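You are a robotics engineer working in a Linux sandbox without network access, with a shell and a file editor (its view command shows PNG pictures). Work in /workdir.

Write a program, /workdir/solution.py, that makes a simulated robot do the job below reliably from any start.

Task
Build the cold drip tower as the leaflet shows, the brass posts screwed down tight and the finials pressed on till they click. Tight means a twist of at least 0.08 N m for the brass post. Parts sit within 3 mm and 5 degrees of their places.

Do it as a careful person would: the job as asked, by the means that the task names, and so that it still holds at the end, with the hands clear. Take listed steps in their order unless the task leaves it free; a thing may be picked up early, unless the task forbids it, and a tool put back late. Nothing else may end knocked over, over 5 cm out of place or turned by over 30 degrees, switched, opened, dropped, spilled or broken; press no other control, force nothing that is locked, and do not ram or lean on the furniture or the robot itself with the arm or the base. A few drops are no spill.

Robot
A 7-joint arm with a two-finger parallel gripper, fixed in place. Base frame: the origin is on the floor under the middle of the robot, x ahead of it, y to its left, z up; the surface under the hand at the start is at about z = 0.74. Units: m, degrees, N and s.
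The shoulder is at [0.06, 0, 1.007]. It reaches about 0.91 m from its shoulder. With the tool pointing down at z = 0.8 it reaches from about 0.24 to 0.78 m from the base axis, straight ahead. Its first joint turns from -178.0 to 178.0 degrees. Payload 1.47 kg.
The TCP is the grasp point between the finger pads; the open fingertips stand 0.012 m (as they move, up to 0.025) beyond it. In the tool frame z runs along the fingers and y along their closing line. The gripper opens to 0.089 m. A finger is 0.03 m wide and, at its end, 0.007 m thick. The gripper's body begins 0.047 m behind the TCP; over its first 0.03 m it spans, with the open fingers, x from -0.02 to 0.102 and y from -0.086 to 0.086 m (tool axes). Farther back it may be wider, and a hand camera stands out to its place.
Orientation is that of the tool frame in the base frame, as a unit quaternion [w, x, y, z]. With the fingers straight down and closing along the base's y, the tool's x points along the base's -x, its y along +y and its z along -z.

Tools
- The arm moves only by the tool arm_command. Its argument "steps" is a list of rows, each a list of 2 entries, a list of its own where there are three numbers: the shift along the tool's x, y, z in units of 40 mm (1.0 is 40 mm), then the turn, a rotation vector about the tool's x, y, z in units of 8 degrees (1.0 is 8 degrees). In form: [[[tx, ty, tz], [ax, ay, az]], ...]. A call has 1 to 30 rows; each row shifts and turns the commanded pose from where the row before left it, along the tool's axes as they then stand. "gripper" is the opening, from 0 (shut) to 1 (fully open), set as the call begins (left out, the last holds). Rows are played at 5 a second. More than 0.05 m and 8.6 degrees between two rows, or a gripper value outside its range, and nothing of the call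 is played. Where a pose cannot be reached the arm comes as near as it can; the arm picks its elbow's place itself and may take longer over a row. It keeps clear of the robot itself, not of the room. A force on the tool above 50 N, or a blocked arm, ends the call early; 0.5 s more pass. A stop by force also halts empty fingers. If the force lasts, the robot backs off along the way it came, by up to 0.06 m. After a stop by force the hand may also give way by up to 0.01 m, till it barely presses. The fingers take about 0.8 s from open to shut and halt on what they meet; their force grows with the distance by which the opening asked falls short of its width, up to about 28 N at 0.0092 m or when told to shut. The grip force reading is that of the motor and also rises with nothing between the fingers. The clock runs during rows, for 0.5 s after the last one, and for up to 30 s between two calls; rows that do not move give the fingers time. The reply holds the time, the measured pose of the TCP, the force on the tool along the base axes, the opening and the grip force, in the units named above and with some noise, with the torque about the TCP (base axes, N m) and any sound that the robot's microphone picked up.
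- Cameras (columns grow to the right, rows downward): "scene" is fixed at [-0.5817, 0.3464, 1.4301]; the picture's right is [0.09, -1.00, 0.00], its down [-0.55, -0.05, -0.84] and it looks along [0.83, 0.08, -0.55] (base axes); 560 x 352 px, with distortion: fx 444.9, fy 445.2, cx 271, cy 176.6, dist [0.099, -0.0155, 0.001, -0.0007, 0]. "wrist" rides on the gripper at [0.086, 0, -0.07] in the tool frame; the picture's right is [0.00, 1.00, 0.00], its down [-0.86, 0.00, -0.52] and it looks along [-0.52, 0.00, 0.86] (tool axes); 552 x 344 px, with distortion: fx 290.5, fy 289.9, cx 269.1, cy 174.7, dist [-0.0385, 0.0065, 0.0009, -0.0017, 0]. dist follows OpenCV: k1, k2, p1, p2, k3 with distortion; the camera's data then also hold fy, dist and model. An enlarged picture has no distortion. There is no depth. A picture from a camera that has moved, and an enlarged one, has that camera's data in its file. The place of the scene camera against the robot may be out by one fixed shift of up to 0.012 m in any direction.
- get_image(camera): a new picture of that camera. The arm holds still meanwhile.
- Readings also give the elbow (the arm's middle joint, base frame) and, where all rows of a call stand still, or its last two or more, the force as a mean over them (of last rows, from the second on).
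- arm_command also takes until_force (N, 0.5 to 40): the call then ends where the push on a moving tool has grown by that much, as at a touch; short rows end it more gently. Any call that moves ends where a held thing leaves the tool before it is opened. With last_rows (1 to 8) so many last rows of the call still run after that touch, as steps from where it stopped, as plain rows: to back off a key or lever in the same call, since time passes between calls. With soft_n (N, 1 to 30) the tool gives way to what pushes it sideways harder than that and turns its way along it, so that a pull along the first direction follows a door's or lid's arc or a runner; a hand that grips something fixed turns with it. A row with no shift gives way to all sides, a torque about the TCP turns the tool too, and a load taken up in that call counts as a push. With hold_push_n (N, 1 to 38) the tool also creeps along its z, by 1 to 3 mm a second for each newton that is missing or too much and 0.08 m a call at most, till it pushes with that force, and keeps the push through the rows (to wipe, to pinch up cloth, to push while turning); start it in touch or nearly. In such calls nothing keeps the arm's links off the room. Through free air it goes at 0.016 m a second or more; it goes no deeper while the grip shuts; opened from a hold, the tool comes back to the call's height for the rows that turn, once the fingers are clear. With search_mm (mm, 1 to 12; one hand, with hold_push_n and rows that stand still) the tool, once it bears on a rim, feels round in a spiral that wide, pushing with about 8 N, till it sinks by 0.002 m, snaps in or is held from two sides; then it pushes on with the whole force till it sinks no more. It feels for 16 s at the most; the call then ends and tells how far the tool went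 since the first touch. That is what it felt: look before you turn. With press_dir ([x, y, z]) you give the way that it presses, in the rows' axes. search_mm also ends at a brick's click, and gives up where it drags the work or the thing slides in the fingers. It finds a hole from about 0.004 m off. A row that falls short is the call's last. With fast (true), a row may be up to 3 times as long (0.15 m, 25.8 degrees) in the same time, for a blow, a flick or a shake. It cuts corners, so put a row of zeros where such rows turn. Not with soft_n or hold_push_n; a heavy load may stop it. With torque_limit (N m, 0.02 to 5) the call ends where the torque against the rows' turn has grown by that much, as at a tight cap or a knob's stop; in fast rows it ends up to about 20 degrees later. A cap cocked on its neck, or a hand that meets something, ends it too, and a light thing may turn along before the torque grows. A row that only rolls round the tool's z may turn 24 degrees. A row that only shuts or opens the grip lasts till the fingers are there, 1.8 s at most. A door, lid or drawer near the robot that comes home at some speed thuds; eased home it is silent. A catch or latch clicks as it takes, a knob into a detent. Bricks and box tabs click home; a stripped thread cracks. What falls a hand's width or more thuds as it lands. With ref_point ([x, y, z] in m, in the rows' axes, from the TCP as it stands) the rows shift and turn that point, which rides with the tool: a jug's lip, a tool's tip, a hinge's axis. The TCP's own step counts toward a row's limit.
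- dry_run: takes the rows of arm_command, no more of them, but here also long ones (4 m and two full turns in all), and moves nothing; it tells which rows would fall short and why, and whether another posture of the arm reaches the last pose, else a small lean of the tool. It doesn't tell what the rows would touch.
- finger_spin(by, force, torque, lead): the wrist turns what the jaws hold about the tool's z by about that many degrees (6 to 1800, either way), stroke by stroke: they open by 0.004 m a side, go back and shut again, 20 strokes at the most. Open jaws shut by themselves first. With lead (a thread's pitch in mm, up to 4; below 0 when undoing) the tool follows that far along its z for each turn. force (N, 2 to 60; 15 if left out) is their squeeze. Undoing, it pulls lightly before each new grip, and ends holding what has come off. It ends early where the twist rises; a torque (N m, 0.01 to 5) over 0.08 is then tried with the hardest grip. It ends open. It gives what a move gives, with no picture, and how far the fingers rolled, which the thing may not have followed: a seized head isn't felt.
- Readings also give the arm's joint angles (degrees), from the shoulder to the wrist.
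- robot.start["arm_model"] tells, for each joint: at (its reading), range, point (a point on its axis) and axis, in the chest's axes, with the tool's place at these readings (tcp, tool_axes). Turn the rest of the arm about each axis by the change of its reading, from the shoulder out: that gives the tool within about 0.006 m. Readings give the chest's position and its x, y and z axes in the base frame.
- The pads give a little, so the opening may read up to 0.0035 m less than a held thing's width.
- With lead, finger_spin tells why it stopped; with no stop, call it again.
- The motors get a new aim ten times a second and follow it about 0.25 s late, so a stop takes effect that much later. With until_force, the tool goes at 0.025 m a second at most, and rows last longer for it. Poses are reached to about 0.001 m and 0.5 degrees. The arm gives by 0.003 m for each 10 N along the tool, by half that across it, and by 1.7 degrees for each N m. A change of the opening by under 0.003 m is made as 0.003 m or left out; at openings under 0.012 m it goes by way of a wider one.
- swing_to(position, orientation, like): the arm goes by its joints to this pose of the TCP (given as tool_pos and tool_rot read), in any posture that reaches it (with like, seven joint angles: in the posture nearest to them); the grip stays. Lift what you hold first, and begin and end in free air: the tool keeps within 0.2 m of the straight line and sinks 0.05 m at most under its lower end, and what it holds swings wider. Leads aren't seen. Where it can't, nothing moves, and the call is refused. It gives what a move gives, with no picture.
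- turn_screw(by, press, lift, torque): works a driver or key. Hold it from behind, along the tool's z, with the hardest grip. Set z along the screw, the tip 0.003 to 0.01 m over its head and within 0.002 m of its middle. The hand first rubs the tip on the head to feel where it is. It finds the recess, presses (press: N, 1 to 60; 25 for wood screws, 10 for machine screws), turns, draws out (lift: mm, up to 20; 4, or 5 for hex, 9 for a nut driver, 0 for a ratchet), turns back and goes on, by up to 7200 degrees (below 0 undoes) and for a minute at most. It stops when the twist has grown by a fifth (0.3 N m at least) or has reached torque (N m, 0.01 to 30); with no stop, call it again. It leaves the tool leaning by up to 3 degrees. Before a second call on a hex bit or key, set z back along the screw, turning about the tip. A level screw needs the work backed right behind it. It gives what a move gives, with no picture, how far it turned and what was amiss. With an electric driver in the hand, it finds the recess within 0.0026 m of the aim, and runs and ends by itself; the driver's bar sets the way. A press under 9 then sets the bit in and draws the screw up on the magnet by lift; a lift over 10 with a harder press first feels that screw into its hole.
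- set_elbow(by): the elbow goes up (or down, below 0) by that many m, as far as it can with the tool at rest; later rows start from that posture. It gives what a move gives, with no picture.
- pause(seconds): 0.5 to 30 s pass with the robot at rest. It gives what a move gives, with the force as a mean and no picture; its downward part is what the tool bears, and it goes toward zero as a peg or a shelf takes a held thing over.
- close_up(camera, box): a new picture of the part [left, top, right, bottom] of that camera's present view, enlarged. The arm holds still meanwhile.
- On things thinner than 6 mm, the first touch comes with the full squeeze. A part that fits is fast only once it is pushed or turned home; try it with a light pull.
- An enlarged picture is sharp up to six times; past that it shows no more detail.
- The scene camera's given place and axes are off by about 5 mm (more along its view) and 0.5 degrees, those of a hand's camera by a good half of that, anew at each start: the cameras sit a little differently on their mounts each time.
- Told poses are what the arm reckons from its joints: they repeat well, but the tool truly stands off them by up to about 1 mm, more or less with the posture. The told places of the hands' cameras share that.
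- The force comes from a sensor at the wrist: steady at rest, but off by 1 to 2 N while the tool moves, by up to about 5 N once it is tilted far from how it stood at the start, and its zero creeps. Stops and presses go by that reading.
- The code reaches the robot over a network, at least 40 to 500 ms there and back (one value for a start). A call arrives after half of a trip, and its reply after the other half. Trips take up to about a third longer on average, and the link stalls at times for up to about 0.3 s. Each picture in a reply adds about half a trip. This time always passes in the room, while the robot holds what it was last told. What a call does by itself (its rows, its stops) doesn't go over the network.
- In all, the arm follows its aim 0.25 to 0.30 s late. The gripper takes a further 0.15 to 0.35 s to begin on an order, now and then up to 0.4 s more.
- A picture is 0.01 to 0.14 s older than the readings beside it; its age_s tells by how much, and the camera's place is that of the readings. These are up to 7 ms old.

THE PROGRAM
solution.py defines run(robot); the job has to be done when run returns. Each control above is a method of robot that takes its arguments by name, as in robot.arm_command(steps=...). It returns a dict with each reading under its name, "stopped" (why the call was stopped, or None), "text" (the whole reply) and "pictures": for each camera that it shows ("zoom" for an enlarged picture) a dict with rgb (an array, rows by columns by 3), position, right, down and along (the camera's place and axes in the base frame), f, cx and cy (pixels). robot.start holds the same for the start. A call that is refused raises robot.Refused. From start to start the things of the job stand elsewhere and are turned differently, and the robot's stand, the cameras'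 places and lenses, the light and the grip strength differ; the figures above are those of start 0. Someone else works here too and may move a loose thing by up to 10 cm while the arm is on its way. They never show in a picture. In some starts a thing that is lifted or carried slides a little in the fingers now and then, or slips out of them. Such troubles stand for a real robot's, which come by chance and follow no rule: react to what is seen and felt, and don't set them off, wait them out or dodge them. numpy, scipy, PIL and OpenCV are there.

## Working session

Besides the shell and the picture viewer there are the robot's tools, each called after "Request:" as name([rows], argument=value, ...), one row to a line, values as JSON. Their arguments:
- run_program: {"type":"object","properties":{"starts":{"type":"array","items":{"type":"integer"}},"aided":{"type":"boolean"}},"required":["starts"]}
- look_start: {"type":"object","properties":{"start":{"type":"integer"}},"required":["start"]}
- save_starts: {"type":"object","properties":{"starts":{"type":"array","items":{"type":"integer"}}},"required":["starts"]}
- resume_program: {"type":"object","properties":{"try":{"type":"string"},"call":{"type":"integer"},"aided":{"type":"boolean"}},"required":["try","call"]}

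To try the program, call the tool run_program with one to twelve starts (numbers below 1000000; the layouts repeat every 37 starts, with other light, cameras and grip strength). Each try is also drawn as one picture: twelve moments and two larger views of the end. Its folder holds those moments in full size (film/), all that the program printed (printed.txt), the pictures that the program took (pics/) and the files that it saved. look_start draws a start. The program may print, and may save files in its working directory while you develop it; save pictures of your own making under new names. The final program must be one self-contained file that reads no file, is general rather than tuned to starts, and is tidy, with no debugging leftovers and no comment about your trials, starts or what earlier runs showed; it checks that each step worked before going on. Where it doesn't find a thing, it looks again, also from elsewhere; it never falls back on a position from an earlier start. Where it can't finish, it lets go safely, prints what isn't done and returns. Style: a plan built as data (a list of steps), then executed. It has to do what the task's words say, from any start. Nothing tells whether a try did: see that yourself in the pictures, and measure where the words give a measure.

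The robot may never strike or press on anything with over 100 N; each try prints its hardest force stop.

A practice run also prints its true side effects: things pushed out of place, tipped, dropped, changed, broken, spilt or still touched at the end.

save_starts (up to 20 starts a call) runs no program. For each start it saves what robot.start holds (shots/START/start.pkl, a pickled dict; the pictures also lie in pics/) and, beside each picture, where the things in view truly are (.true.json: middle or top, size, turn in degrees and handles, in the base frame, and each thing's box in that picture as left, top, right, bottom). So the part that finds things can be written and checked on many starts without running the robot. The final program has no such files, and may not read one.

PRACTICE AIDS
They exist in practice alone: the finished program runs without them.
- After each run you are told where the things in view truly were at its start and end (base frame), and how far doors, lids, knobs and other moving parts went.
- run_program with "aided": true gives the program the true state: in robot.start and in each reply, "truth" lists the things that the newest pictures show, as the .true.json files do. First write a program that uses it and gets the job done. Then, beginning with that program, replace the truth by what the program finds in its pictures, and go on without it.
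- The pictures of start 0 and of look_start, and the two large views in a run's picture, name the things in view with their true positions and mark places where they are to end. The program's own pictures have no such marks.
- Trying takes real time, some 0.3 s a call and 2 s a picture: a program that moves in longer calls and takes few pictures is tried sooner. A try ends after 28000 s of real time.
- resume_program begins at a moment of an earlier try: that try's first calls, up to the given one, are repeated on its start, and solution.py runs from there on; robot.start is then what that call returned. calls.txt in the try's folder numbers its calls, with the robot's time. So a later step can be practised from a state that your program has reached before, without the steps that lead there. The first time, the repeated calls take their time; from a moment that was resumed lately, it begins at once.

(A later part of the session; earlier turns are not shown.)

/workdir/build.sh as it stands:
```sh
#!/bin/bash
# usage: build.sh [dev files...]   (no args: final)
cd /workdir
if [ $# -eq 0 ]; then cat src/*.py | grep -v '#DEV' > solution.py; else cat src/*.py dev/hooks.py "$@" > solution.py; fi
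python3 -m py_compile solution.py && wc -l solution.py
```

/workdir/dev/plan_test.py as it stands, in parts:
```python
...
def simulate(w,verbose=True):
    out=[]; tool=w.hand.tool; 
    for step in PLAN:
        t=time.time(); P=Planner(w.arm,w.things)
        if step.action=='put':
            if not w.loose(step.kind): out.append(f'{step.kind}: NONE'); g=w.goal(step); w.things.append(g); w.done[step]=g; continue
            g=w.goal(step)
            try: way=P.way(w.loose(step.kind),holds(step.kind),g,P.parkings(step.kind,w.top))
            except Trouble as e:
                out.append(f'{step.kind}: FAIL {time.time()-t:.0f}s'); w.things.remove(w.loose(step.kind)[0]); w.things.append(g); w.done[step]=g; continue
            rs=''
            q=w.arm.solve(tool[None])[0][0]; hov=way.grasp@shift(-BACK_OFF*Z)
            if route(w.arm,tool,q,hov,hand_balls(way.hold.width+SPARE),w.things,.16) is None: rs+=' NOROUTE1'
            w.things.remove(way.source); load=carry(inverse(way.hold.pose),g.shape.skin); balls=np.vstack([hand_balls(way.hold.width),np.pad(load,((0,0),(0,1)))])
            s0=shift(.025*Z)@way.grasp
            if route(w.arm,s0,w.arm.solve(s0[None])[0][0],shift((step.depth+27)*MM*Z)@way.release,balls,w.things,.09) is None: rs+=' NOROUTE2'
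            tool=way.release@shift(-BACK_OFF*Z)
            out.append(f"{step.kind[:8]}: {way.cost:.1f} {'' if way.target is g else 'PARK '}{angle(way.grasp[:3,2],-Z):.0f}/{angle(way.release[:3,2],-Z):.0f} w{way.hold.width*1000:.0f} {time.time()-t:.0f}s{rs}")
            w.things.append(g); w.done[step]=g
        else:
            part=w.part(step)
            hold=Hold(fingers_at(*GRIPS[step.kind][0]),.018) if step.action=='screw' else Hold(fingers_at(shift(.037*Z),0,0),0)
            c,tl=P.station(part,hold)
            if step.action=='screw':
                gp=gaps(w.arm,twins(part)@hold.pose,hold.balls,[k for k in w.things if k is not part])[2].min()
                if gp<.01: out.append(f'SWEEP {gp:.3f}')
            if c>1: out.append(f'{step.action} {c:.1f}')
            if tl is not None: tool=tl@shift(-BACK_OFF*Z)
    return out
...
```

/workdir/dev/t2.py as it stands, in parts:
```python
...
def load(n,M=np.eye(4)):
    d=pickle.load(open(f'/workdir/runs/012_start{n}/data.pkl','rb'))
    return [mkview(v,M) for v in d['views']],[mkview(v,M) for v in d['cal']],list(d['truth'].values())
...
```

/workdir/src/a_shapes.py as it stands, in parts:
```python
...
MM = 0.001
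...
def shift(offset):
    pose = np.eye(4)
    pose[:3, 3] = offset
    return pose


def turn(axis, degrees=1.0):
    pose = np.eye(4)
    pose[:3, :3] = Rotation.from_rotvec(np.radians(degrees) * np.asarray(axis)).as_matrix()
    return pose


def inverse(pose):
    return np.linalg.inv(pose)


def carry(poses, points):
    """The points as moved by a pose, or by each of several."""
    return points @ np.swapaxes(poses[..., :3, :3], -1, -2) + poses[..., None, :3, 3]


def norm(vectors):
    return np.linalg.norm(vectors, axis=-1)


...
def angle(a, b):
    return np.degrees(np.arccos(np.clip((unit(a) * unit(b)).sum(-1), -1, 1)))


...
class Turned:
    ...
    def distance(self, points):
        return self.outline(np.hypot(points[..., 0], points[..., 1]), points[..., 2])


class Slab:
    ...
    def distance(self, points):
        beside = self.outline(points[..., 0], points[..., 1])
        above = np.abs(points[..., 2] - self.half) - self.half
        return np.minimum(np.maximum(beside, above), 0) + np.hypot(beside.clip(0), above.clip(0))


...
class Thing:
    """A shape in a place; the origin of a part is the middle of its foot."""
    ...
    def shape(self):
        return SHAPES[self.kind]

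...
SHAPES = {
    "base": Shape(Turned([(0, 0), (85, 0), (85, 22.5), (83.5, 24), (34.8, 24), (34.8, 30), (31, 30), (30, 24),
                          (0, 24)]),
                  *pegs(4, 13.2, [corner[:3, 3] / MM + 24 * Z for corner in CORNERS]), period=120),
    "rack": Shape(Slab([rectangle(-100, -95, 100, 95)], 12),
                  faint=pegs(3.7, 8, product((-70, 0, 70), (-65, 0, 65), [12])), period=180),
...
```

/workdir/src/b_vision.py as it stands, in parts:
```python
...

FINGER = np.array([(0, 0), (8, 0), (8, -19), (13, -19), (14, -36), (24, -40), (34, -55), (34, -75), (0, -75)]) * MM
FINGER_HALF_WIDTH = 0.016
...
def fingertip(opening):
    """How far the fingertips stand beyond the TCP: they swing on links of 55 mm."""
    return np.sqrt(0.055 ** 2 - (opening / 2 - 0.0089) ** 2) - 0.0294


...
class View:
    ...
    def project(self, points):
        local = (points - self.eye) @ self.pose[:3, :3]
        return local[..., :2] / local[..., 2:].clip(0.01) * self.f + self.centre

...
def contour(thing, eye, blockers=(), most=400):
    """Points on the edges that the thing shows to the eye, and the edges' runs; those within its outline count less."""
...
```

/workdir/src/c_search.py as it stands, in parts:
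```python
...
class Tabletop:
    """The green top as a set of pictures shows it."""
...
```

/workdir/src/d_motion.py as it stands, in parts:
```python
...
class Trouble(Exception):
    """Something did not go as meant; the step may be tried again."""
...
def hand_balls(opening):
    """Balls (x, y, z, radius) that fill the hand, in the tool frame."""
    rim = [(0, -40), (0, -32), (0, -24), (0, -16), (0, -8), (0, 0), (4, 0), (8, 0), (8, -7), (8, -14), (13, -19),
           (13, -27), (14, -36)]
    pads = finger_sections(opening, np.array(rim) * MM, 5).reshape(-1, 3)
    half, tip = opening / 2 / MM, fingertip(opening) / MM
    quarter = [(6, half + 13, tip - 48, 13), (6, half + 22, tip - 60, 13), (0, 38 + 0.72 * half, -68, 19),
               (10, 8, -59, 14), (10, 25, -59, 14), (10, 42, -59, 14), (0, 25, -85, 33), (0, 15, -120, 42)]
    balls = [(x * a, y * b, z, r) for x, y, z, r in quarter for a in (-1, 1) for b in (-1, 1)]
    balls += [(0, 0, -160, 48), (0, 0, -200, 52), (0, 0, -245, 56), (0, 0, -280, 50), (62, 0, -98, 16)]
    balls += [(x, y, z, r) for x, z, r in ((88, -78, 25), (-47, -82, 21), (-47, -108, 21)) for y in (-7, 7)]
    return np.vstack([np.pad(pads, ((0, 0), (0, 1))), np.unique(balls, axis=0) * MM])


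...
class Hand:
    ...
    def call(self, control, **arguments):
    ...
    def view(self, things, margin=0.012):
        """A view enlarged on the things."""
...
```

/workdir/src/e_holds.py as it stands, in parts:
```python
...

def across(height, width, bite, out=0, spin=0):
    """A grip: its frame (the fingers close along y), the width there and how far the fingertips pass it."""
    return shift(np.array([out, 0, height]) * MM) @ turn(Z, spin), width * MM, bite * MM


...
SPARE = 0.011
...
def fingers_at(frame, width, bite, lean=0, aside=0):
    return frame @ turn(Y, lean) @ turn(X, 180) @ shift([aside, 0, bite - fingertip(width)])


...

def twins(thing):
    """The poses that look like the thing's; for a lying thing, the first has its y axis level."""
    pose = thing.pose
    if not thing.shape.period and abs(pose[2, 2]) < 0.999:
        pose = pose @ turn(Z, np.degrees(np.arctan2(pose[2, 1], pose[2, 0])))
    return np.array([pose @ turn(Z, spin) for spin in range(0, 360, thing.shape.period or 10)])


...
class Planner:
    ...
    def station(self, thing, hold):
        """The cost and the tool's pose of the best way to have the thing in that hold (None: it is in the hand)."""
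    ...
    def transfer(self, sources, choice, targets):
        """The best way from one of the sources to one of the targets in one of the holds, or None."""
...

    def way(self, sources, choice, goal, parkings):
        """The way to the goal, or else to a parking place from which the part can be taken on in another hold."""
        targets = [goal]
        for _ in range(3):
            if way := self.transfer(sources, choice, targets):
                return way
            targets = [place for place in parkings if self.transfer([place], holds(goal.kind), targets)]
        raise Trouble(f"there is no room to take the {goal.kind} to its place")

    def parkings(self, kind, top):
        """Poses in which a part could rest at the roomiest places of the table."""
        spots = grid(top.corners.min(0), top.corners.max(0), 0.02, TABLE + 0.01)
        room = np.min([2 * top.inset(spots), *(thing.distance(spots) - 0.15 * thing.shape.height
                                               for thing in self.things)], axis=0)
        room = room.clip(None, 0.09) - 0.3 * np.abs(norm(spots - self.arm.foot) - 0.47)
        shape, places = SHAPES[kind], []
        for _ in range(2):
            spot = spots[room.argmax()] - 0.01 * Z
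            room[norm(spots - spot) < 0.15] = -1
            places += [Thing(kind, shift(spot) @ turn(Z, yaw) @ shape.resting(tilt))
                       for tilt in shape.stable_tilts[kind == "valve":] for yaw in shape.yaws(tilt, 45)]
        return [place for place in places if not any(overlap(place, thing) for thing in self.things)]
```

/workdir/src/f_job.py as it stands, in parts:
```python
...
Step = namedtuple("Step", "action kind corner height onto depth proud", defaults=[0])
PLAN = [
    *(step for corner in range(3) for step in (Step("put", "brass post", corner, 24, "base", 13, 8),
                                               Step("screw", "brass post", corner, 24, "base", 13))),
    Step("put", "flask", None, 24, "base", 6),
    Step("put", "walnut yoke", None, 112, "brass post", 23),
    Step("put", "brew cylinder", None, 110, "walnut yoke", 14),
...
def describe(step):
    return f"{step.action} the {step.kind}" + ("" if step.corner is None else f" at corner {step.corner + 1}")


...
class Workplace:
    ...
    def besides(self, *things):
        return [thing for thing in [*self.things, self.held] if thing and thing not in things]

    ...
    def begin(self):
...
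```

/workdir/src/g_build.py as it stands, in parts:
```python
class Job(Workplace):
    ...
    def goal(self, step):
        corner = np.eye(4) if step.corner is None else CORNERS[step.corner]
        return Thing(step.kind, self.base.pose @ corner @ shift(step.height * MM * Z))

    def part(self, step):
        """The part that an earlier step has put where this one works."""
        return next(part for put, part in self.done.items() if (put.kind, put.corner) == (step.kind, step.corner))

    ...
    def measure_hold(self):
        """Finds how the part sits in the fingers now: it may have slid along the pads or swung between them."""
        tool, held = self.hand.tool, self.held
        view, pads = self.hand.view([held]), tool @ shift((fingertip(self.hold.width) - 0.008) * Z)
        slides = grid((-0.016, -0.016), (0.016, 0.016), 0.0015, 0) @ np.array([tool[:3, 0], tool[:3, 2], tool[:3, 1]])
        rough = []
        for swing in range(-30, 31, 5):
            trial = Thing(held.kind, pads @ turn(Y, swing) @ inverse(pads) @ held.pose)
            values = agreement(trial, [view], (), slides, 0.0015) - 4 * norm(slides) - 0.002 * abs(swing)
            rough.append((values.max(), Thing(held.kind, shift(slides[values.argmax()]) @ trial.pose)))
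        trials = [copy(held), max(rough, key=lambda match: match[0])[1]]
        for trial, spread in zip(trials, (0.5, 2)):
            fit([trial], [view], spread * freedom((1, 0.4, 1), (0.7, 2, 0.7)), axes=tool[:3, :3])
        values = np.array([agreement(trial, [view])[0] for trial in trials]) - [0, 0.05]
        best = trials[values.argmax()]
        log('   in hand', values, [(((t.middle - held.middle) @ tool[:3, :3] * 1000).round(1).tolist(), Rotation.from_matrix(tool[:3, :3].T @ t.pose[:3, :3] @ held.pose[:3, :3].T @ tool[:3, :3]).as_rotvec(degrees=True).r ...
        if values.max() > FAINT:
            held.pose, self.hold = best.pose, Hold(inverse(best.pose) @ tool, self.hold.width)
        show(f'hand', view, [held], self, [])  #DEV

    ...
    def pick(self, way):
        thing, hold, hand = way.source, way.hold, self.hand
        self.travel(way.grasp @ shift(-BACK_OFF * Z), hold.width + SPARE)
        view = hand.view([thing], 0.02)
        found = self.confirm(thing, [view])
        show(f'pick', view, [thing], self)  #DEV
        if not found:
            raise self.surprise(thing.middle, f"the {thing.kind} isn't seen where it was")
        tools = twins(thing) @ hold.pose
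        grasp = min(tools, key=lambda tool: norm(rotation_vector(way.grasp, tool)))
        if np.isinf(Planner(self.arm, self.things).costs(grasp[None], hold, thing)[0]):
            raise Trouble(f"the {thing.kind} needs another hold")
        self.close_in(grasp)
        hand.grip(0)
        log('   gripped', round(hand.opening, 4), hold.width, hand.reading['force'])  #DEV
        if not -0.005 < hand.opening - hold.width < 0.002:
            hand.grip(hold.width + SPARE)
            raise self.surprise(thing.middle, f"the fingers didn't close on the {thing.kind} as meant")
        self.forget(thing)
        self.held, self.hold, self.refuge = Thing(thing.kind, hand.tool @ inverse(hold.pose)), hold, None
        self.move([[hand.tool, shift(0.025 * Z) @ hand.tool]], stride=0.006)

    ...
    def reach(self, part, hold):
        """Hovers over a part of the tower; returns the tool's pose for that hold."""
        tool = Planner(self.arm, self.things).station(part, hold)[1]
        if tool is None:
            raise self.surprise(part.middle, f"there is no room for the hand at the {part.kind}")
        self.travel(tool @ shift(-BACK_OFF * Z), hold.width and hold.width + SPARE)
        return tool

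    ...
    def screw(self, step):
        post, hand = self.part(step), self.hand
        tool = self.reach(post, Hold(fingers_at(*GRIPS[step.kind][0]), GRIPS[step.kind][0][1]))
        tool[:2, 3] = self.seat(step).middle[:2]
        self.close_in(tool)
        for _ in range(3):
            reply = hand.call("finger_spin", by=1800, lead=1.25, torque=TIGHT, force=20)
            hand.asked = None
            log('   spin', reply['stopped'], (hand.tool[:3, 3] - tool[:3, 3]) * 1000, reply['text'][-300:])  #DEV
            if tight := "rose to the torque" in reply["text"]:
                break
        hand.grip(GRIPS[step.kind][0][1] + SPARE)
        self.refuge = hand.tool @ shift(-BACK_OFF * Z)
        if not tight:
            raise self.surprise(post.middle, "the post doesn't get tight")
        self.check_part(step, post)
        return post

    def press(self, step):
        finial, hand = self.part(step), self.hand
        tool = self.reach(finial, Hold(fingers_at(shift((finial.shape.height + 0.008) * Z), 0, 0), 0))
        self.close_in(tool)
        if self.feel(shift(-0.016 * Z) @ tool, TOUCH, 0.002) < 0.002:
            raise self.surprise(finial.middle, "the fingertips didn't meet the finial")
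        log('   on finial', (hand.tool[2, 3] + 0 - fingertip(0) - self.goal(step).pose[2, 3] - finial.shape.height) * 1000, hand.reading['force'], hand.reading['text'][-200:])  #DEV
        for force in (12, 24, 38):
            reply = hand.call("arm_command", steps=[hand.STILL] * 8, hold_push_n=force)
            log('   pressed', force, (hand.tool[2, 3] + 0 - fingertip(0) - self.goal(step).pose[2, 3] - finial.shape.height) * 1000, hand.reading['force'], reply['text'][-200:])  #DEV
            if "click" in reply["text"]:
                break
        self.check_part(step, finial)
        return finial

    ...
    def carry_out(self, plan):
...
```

View /tmp/m.png

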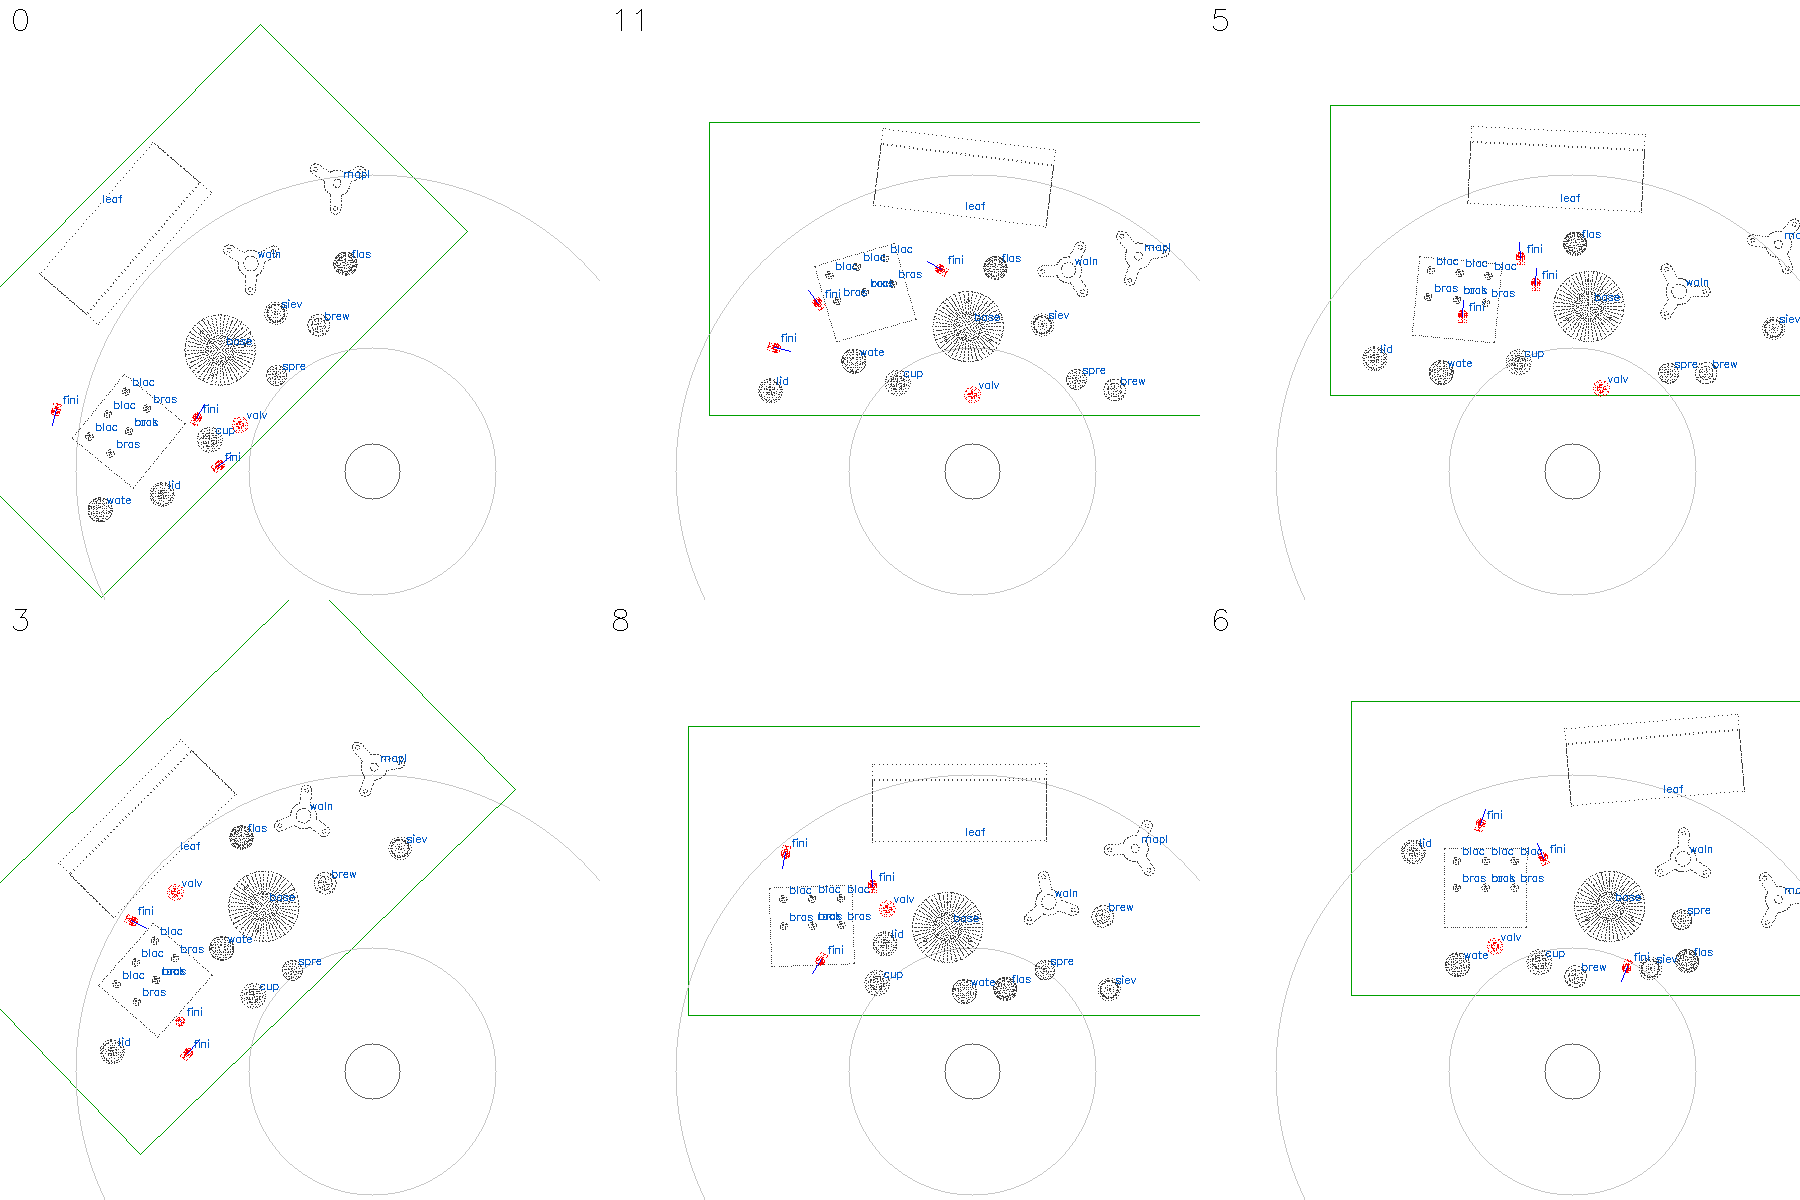

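```bash
cd /workdir && python3 - <<'E'
p='src/e_holds.py'; s=open(p).read()
a=s.index("def across("); b=s.index("def twins(")
s=s[:a]+'''# A grip, in mm: where on the part the fingers close (along the frame's y), the width there, how far the
# fingertips pass that place, how much wider they open, and what it costs to choose it.
Grip = namedtuple("Grip", "frame width bite spare cost", defaults=[11, 0])


def at(height, out=0):
    return shift(np.array([out, 0, height]) * MM)


YOKE_GRIPS = [Grip(at(7, 47), 26, 4), Grip(at(7, 47) @ turn(Z, 180), 26, 4)]
GRIPS = {
    "brass post": [Grip(at(73), 18, 10)],
    "black post": [Grip(at(90), 18, 10)],
    "walnut yoke": YOKE_GRIPS,
    "maple yoke": YOKE_GRIPS,
    "flask": [Grip(at(67.5), 39.4, 4.5), Grip(at(36), 56, 10, cost=0.5)],
    "brew cylinder": [Grip(at(56), 52, 11)],
    "sieve": [Grip(at(40), 54, 4)],
    "spreader": [Grip(at(13.5), 48, 4)],
    "finial": [Grip(at(18.5), 21.6, 6), Grip(at(14.5) @ turn(X, 90), 29, 4, 8, 2), Grip(at(18.5), 21.6, 2, 5, 8)],
    "valve": [Grip(at(36), 38, 4.5)],
    "water cylinder": [Grip(at(56), 58, 11)],
    "lid": [Grip(at(21.5), 20, 6), Grip(at(10), 58, 3.5, cost=0.5)],
}
BACK_OFF = 0.07


@dataclass(eq=False)
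class Hold:
    """The tool's pose in a part's frame; the opening on the part, and round it."""
    pose: np.ndarray
    width: float
    wide: float
    cost: float = 0

    @classmethod
    def of(cls, grip, lean=0, aside=0):
        width, bite = grip.width * MM, grip.bite * MM * max(0.7, abs(np.cos(np.radians(lean))))
        pose = grip.frame @ turn(Y, lean) @ turn(X, 180) @ shift([aside * MM, 0, bite - fingertip(width)])
        return cls(pose, width, width + grip.spare * MM, grip.cost + 0.06 * abs(aside))

    @cached_property
    def balls(self):
        return np.vstack([hand_balls(self.width), hand_balls(self.wide)])


@cache
def holds(kind):
    """All holds in which nothing but the pads touches the part."""
    found = []
    for grip, lean, aside in product(GRIPS[kind], range(-180, 180, 15), (0, -10, 10)):
        hold, balls = Hold.of(grip, lean, aside), hand_balls(grip.width * MM)
        if (SHAPES[kind].distance(carry(hold.pose, balls[:, :3])) - balls[:, 3]).min() > -0.0008:
            found.append(hold)
    return found


'''+s[b:]
a=s.index("    def way(self"); b=s.index("    def parkings(")
s=s[:a]+'''    def way(self, sources, choice, goal, parkings):
        """The way to the goal, or else to a parking place from which the part can be taken on in another hold."""
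        if way := self.transfer(sources, choice, [goal]):
            return way
        choice = [hold for hold in choice if any(self.station(source, hold)[0] < np.inf for source in sources)]
        targets = [goal]
        for _ in range(2):
            places = parkings[:]
            while way := self.transfer(sources, choice, places):
                if self.transfer([way.target], holds(goal.kind), targets):
                    return way
                places.remove(way.target)
            targets = [place for place in parkings if choice and self.transfer([place], holds(goal.kind), [goal])]
        raise Trouble(f"there is no room to take the {goal.kind} to its place")

'''+s[b:]
open(p,'w').write(s)
p='src/a_shapes.py'; s=open(p).read()
s=s.replace("FINGER = np.array([(0, 0), (8, 0), (8, -19)","FINGER = np.array([(0, 0), (8, 0), (8, -19)")
open(p,'w').write(s)
p='src/d_motion.py'; s=open(p).read()
s=s.replace("(0, 0), (4, 0), (8, 0), (8, -7)","(0, 0), (3.5, 0), (7.2, 0), (8, -7)")
open(p,'w').write(s)
p='src/g_build.py'; s=open(p).read()
s=s.replace("hold.width and hold.width + SPARE","hold.wide").replace("hold.width + SPARE","hold.wide")
s=s.replace("Hold(inverse(best.pose) @ tool, self.hold.width)","Hold(inverse(best.pose) @ tool, self.hold.width, self.hold.wide)")
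s=s.replace('''        post, hand = self.part(step), self.hand
        tool = self.reach(post, Hold(fingers_at(*GRIPS[step.kind][0]), GRIPS[step.kind][0][1]))''','''        post, hold, hand = self.part(step), Hold.of(GRIPS[step.kind][0]), self.hand
        tool = self.reach(post, hold)''')
s=s.replace("hand.grip(GRIPS[step.kind][0][1] + SPARE)","hand.grip(hold.wide)")
s=s.replace("Hold(fingers_at(shift((finial.shape.height + 0.008) * Z), 0, 0), 0)","Hold.of(Grip(at(finial.shape.height / MM + 8), 0, 0, 0))")
open(p,'w').write(s)
p='dev/plan_test.py'; s=open(p).read()
s=s.replace("way.hold.width+SPARE","way.hold.wide").replace("Hold(fingers_at(*GRIPS[step.kind][0]),.018)","Hold.of(GRIPS[step.kind][0])").replace("Hold(fingers_at(shift(.037*Z),0,0),0)","Hold.of(Grip(at(37),0,0,0))")
s=s.replace("            out.append(f\"{step.kind[:8]}","            if way.cost>3 or rs or way.target is not g: out.append(f\"{step.kind[:8]}").replace("w{way.hold.width*1000:.0f} ","w{way.hold.width*1000:.0f}/{way.hold.wide*1000:.0f} ")
open(p,'w').write(s)
E
(timeout 550 python3 dev/plan_test.py 0 3 5 6 7 > /tmp/o1 2>&1 & timeout 550 python3 dev/plan_test.py 1 8 10 11 > /tmp/o2 2>&1; wait); cat /tmp/o1 /tmp/o2
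```

```text
0 spreader: 4.5 0/0 w48/59 1s; finial: 7.7 9/90 w22/33 6s; finial: 7.7 7/90 w22/33 5s; finial: 15.5 20/75 w22/27 10s; valve: 3.2 0/0 w38/49 2s
3 spreader: 0.6 PARK 15/15 w48/59 3s; finial: 5.2 53/30 w22/33 4s; finial: 6.1 9/75 w22/33 4s
5 spreader: 4.2 0/0 w48/59 1s; maple yo: 4.3 30/30 w26/37 1s; finial: 5.9 38/45 w22/33 5s; finial: 6.0 7/75 w22/33 4s; finial: 7.5 40/45 w22/33 4s; valve: 5.9 30/30 w38/49 2s
6 finial: 7.1 11/75 w22/33 4s; finial: 7.1 10/75 w22/33 4s; finial: 10.5 14/90 w22/33 5s
7 screw 1.2; maple yo: 5.5 30/30 w26/37 1s; finial: 5.8 38/45 w22/33 4s; finial: 7.5 5/90 w22/33 4s; finial: 19.4 21/90 w22/27 9s; valve: 3.8 15/15 w38/49 1s; lid: 4.4 45/45 w20/31 3s
1 screw 1.4; screw 1.5; brew cyl: 3.8 30/30 w52/63 2s; finial: 6.0 40/45 w22/33 5s; finial: 6.8 9/75 w22/33 4s; finial: 7.5 5/90 w22/33 4s; valve: NONE
8 screw 1.7; spreader: 0.7 PARK 15/15 w48/59 4s; finial: 5.6 36/45 w22/33 5s; finial: 7.2 9/75 w22/33 4s; finial: 7.9 57/30 w22/33 4s; valve: 3.4 15/15 w38/49 2s; water cy: 5.8 45/45 w58/69 3s
10 maple yo: 5.1 30/30 w26/37 1s; finial: 6.5 51/30 w22/33 4s; finial: 7.7 56/30 w22/33 5s; finial: 8.0 13/90 w22/33 4s; valve: 3.4 15/15 w38/49 1s
11 screw 1.3; screw 1.5; spreader: 4.0 0/0 w48/59 1s; finial: 6.0 39/45 w22/33 4s; finial: 6.4 10/75 w22/33 3s; finial: 17.2 13/75 w22/27 9s; valve: 9.0 45/45 w38/49 2s
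```

```bash
cd /workdir && cat > dev/hooks.py <<'E'


import pickle, time, resource, os
np.set_printoptions(precision=2, suppress=True, linewidth=200)
_T0 = time.time()
_LOG = open('log.txt', 'w')
_N = [0]
_NAMES = {'amber flask': 'flask', 'steel sieve': 'sieve', 'china spreader': 'spreader', 'drip valve': 'valve', 'walnut lid': 'lid', 'brass finial': 'finial'}
def log(*a): print(*a, file=_LOG, flush=True)
def packview(v): return dict(png=cv2.imencode('.png', v.rgb)[1], f=v.f, centre=v.centre, told=v.told, pose=v.pose, open=np.packbits(v.open))
def dump(name, views, job, **more):
    pickle.dump(dict(views=[packview(v) for v in views], things=[(t.kind, t.pose) for t in job.things], mount=job.hand.mount,
                     corners=job.top.corners, colour=job.top.colour, start={k: v for k, v in job.hand.robot.start.items() if k != 'pictures'},
                     held=job.held and (job.held.kind, job.held.pose), tool=job.hand.tool, truth=job.hand.reading.get('truth'),
                     done=[(tuple(s), job.things.index(t)) for s, t in job.done.items()], **more), open(f'{name}.pkl', 'wb'))
def show(name, view, things, job, blockers=None):
    _N[0] += 1
    os.makedirs('v', exist_ok=True)
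    name = f'v/{_N[0]:03d}_{name}_{things[0].kind.replace(" ", "")}'
    dump(name, [view], job, subject=[(t.kind, t.pose) for t in things])
    m = view.rgb.copy()
    for t in things:
        P, W = contour(t, view.eye, job.besides() if blockers is None else blockers)
        for u in view.project(P)[::2]:
            if np.abs(u).max() < 5000: cv2.circle(m, tuple(np.int32(u * 16)), 8, (255, 0, 255), -1, cv2.LINE_AA, 4)
        near = [k for k in job.hand.reading.get('truth') or [] if _NAMES.get(k['name'], k['name']) == t.kind and 'centre' in k]
        if near:
            k = min(near, key=lambda k: norm(k['centre'] - t.middle))
            log('      truth-est', name, (k['centre'] - t.middle) * 1000, 'tilt', k.get('tilt'), round(angle(t.pose[:3, 2], Z), 1))
    cv2.imwrite(name + '.jpg', m[..., ::-1])
def save(job):
    os.makedirs('s', exist_ok=True)
    pickle.dump(dict(things=[(t.kind, t.pose) for t in job.things], mount=job.hand.mount, corners=job.top.corners, colour=job.top.colour,
                     held=job.held and (job.held.kind, job.held.pose), hold=job.hold and (job.hold.pose, job.hold.width, job.hold.wide), doubt=job.doubt, refuge=job.refuge,
                     start=job.hand.robot.start, calls=job.hand.calls,
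                     done=[(tuple(s), job.things.index(t)) for s, t in job.done.items()]), open(f's/{job.hand.calls}.pkl', 'wb'))
def restore(robot, path):
    d = pickle.load(open(path, 'rb'))
    now = robot.start
    class R:
        start, Refused = d['start'], robot.Refused
        def __getattr__(s, k): return getattr(robot, k)
    job = Job(R())
    job.hand.reading = {**d['start'], **now}
    job.hand.mount, job.hand.calls = d['mount'], d['calls']
    job.top = Tabletop.__new__(Tabletop); job.top.corners, job.top.colour = d['corners'], d['colour']
    job.things = [Thing(k, p) for k, p in d['things']]
    job.done = {Step(*s): job.things[i] for s, i in d['done']}
    job.held, job.hold, job.doubt, job.refuge = d['held'] and Thing(*d['held']), d['hold'] and Hold(*d['hold']), d['doubt'], d['refuge']
    job.hand.call('pause', seconds=0.5)
    return job
E
cat > dev/full.py <<'E'


def run(robot):
    job = Job(robot)
    job.begin()
    save(job)
    job.carry_out(PLAN)
    log('END', [describe(s) for s in PLAN if s not in job.done], 'real', round(time.time() - _T0), 'cpu', round(time.process_time()), 'rss', resource.getrusage(resource.RUSAGE_SELF).ru_maxrss // 1024)
    print('left:', [describe(s) for s in PLAN if s not in job.done])
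E
./build.sh dev/full.py
```

```text
1633 solution.py
```

Request:
run_program(starts=[0,3], aided=true)

```text
start 0: the program ran to its end; ended at 1412 s after 734 calls; force stops 0; side effects: tower finial2 is still touched; picture: runs/014_start0/film.png
truly, at the start (base frame, m): black post middle [0.144, 0.683, 0.816], turned -39.0 degrees; black post middle [0.199, 0.639, 0.816], turned -39.0 degrees; black post middle [0.253, 0.595, 0.816], turned -39.0 degrees; walnut yoke middle [0.57, 0.306, 0.746], turned -31.0 degrees; maple yoke middle [0.764, 0.1, 0.746], turned -36.0 degrees; amber flask middle [0.562, 0.065, 0.776], turned -99.0 degrees; brew cylinder middle [0.412, 0.129, 0.774], turned 85.0 degrees; steel sieve middle [0.443, 0.232, 0.761], turned 5.0 degrees; china spreader middle [0.293, 0.231, 0.748], turned -95.0 degrees; drip valve middle [0.174, 0.32, 0.764], turned 13.0 degrees; water cylinder middle [-0.033, 0.657, 0.774], turned -159.0 degrees; walnut lid middle [0.005, 0.508, 0.754], turned -109.0 degrees; brass post middle [0.103, 0.632, 0.807], turned -39.0 degrees; brass finial middle [0.209, 0.763, 0.75], turned -90.0 degrees; brass post middle [0.158, 0.588, 0.807], turned -39.0 degrees; brass finial middle [0.188, 0.425, 0.75], turned -136.0 degrees
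truly, at the end (base frame, m): black post middle [0.369, 0.308, 0.928], turned -73.0 degrees; black post middle [0.294, 0.384, 0.928], turned -59.0 degrees; black post middle [0.397, 0.412, 0.928], turned -56.0 degrees; walnut yoke middle [0.338, 0.372, 0.858], turned 76.0 degrees; maple yoke middle [0.364, 0.379, 0.975], turned -46.0 degrees; amber flask middle [0.353, 0.368, 0.8], turned -61.0 degrees; brew cylinder middle [0.353, 0.368, 0.884], turned 130.0 degrees; steel sieve middle [0.354, 0.368, 0.906], turned 32.0 degrees; china spreader middle [0.354, 0.368, 0.928], turned -53.0 degrees; drip valve middle [0.174, 0.32, 0.764], turned 13.0 degrees; water cylinder middle [-0.033, 0.657, 0.774], turned -159.0 degrees; walnut lid middle [0.005, 0.508, 0.754], turned -109.0 degrees; brass post middle [0.37, 0.308, 0.82], turned -68.0 degrees; brass finial middle [0.209, 0.763, 0.75], turned -90.0 degrees; brass post middle [0.294, 0.384, 0.82], turned -55.0 degrees; brass finial middle [0.397, 0.412, 0.996], turned 170.0 degrees
Trying to put the brew cylinder: the brew cylinder slipped out of the fingers.
Trying to put the finial at corner 1: the black post isn't seen where it was.
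Trying to put the finial at corner 1: the black post isn't seen where it was.
Trying to put the finial at corner 2: the black post isn't seen where it was.
Trying to put the finial at corner 2: the black post isn't seen where it was.
Trying to put the finial at corner 2: the black post isn't seen where it was.
Trying to put the finial at corner 2: the black post isn't seen where it was.
Trying to put the finial at corner 2: the black post isn't seen where it was.
Trying to put the finial at corner 2: the black post isn't seen where it was.
Trying to put the finial at corner 2: the black post isn't seen where it was.
left: ['put the finial at corner 2', 'press the finial at corner 2', 'put the finial at corner 3', 'press the finial at corner 3', 'put the valve', 'put the water cylinder', 'put the lid']

start 3: the program ran to its end; ended at 1382 s after 702 calls; force stops 0; side effects: tower finial0 is still touched; picture: runs/014_start3/film.png
truly, at the start (base frame, m): black post middle [0.272, 0.617, 0.816], turned -41.0 degrees; black post middle [0.325, 0.571, 0.816], turned -41.0 degrees; black post middle [0.377, 0.525, 0.816], turned -41.0 degrees; walnut yoke middle [0.669, 0.153, 0.746], turned 143.0 degrees; maple yoke middle [0.799, -0.021, 0.746], turned -170.0 degrees; amber flask middle [0.626, 0.316, 0.776], turned -100.0 degrees; brew cylinder middle [0.516, 0.114, 0.774], turned -110.0 degrees; steel sieve middle [0.6, -0.068, 0.761], turned 60.0 degrees; china spreader middle [0.305, 0.192, 0.748], turned 142.0 degrees; drip valve middle [0.494, 0.475, 0.764], turned 79.0 degrees; water cylinder middle [0.358, 0.362, 0.774], turned 103.0 degrees; walnut lid middle [0.109, 0.628, 0.754], turned -8.0 degrees; brass post middle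 [0.229, 0.569, 0.807], turned -41.0 degrees; brass finial middle [0.426, 0.581, 0.75], turned 134.0 degrees; brass post middle [0.282, 0.522, 0.807], turned -41.0 degrees; brass finial middle [0.104, 0.446, 0.75], turned -152.0 degrees
truly, at the end (base frame, m): black post middle [0.476, 0.202, 0.928], turned -83.0 degrees; black post middle [0.504, 0.306, 0.928], turned -69.0 degrees; black post middle [0.4, 0.278, 0.928], turned -62.0 degrees; walnut yoke middle [0.463, 0.246, 0.858], turned -165.0 degrees; maple yoke middle [0.464, 0.246, 0.975], turned -165.0 degrees; amber flask middle [0.46, 0.263, 0.8], turned -86.0 degrees; brew cylinder middle [0.458, 0.261, 0.884], turned -72.0 degrees; steel sieve middle [0.458, 0.262, 0.906], turned 116.0 degrees; china spreader middle [0.459, 0.262, 0.928], turned 109.0 degrees; water cylinder middle [0.358, 0.362, 0.774], turned 103.0 degrees; walnut lid middle [0.109, 0.628, 0.754], turned -8.0 degrees; brass post middle [0.4, 0.278, 0.82], turned -65.0 degrees; brass finial middle [0.476, 0.21, 1.035], turned -34.0 degrees; brass post middle [0.476, 0.202, 0.82], turned -79.0 degrees; brass finial middle [0.4, 0.278, 0.996], turned 171.0 degrees; brass post middle [0.504, 0.306, 0.82], turned -62.0 degrees
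Trying to put the flask: the fingers didn't close on the flask as meant.
Trying to put the finial at corner 3: the black post isn't seen where it was.
Trying to put the finial at corner 3: the black post isn't seen where it was.
Trying to put the finial at corner 3: the black post isn't seen where it was.
Trying to put the finial at corner 3: the finial didn't go home.
Trying to put the finial at corner 3: the black post isn't seen where it was.
Trying to put the finial at corner 3: the black post isn't seen where it was.
Trying to put the finial at corner 3: the black post isn't seen where it was.
left: ['put the finial at corner 3', 'press the finial at corner 3', 'put the valve', 'put the water cylinder', 'put the lid']
```

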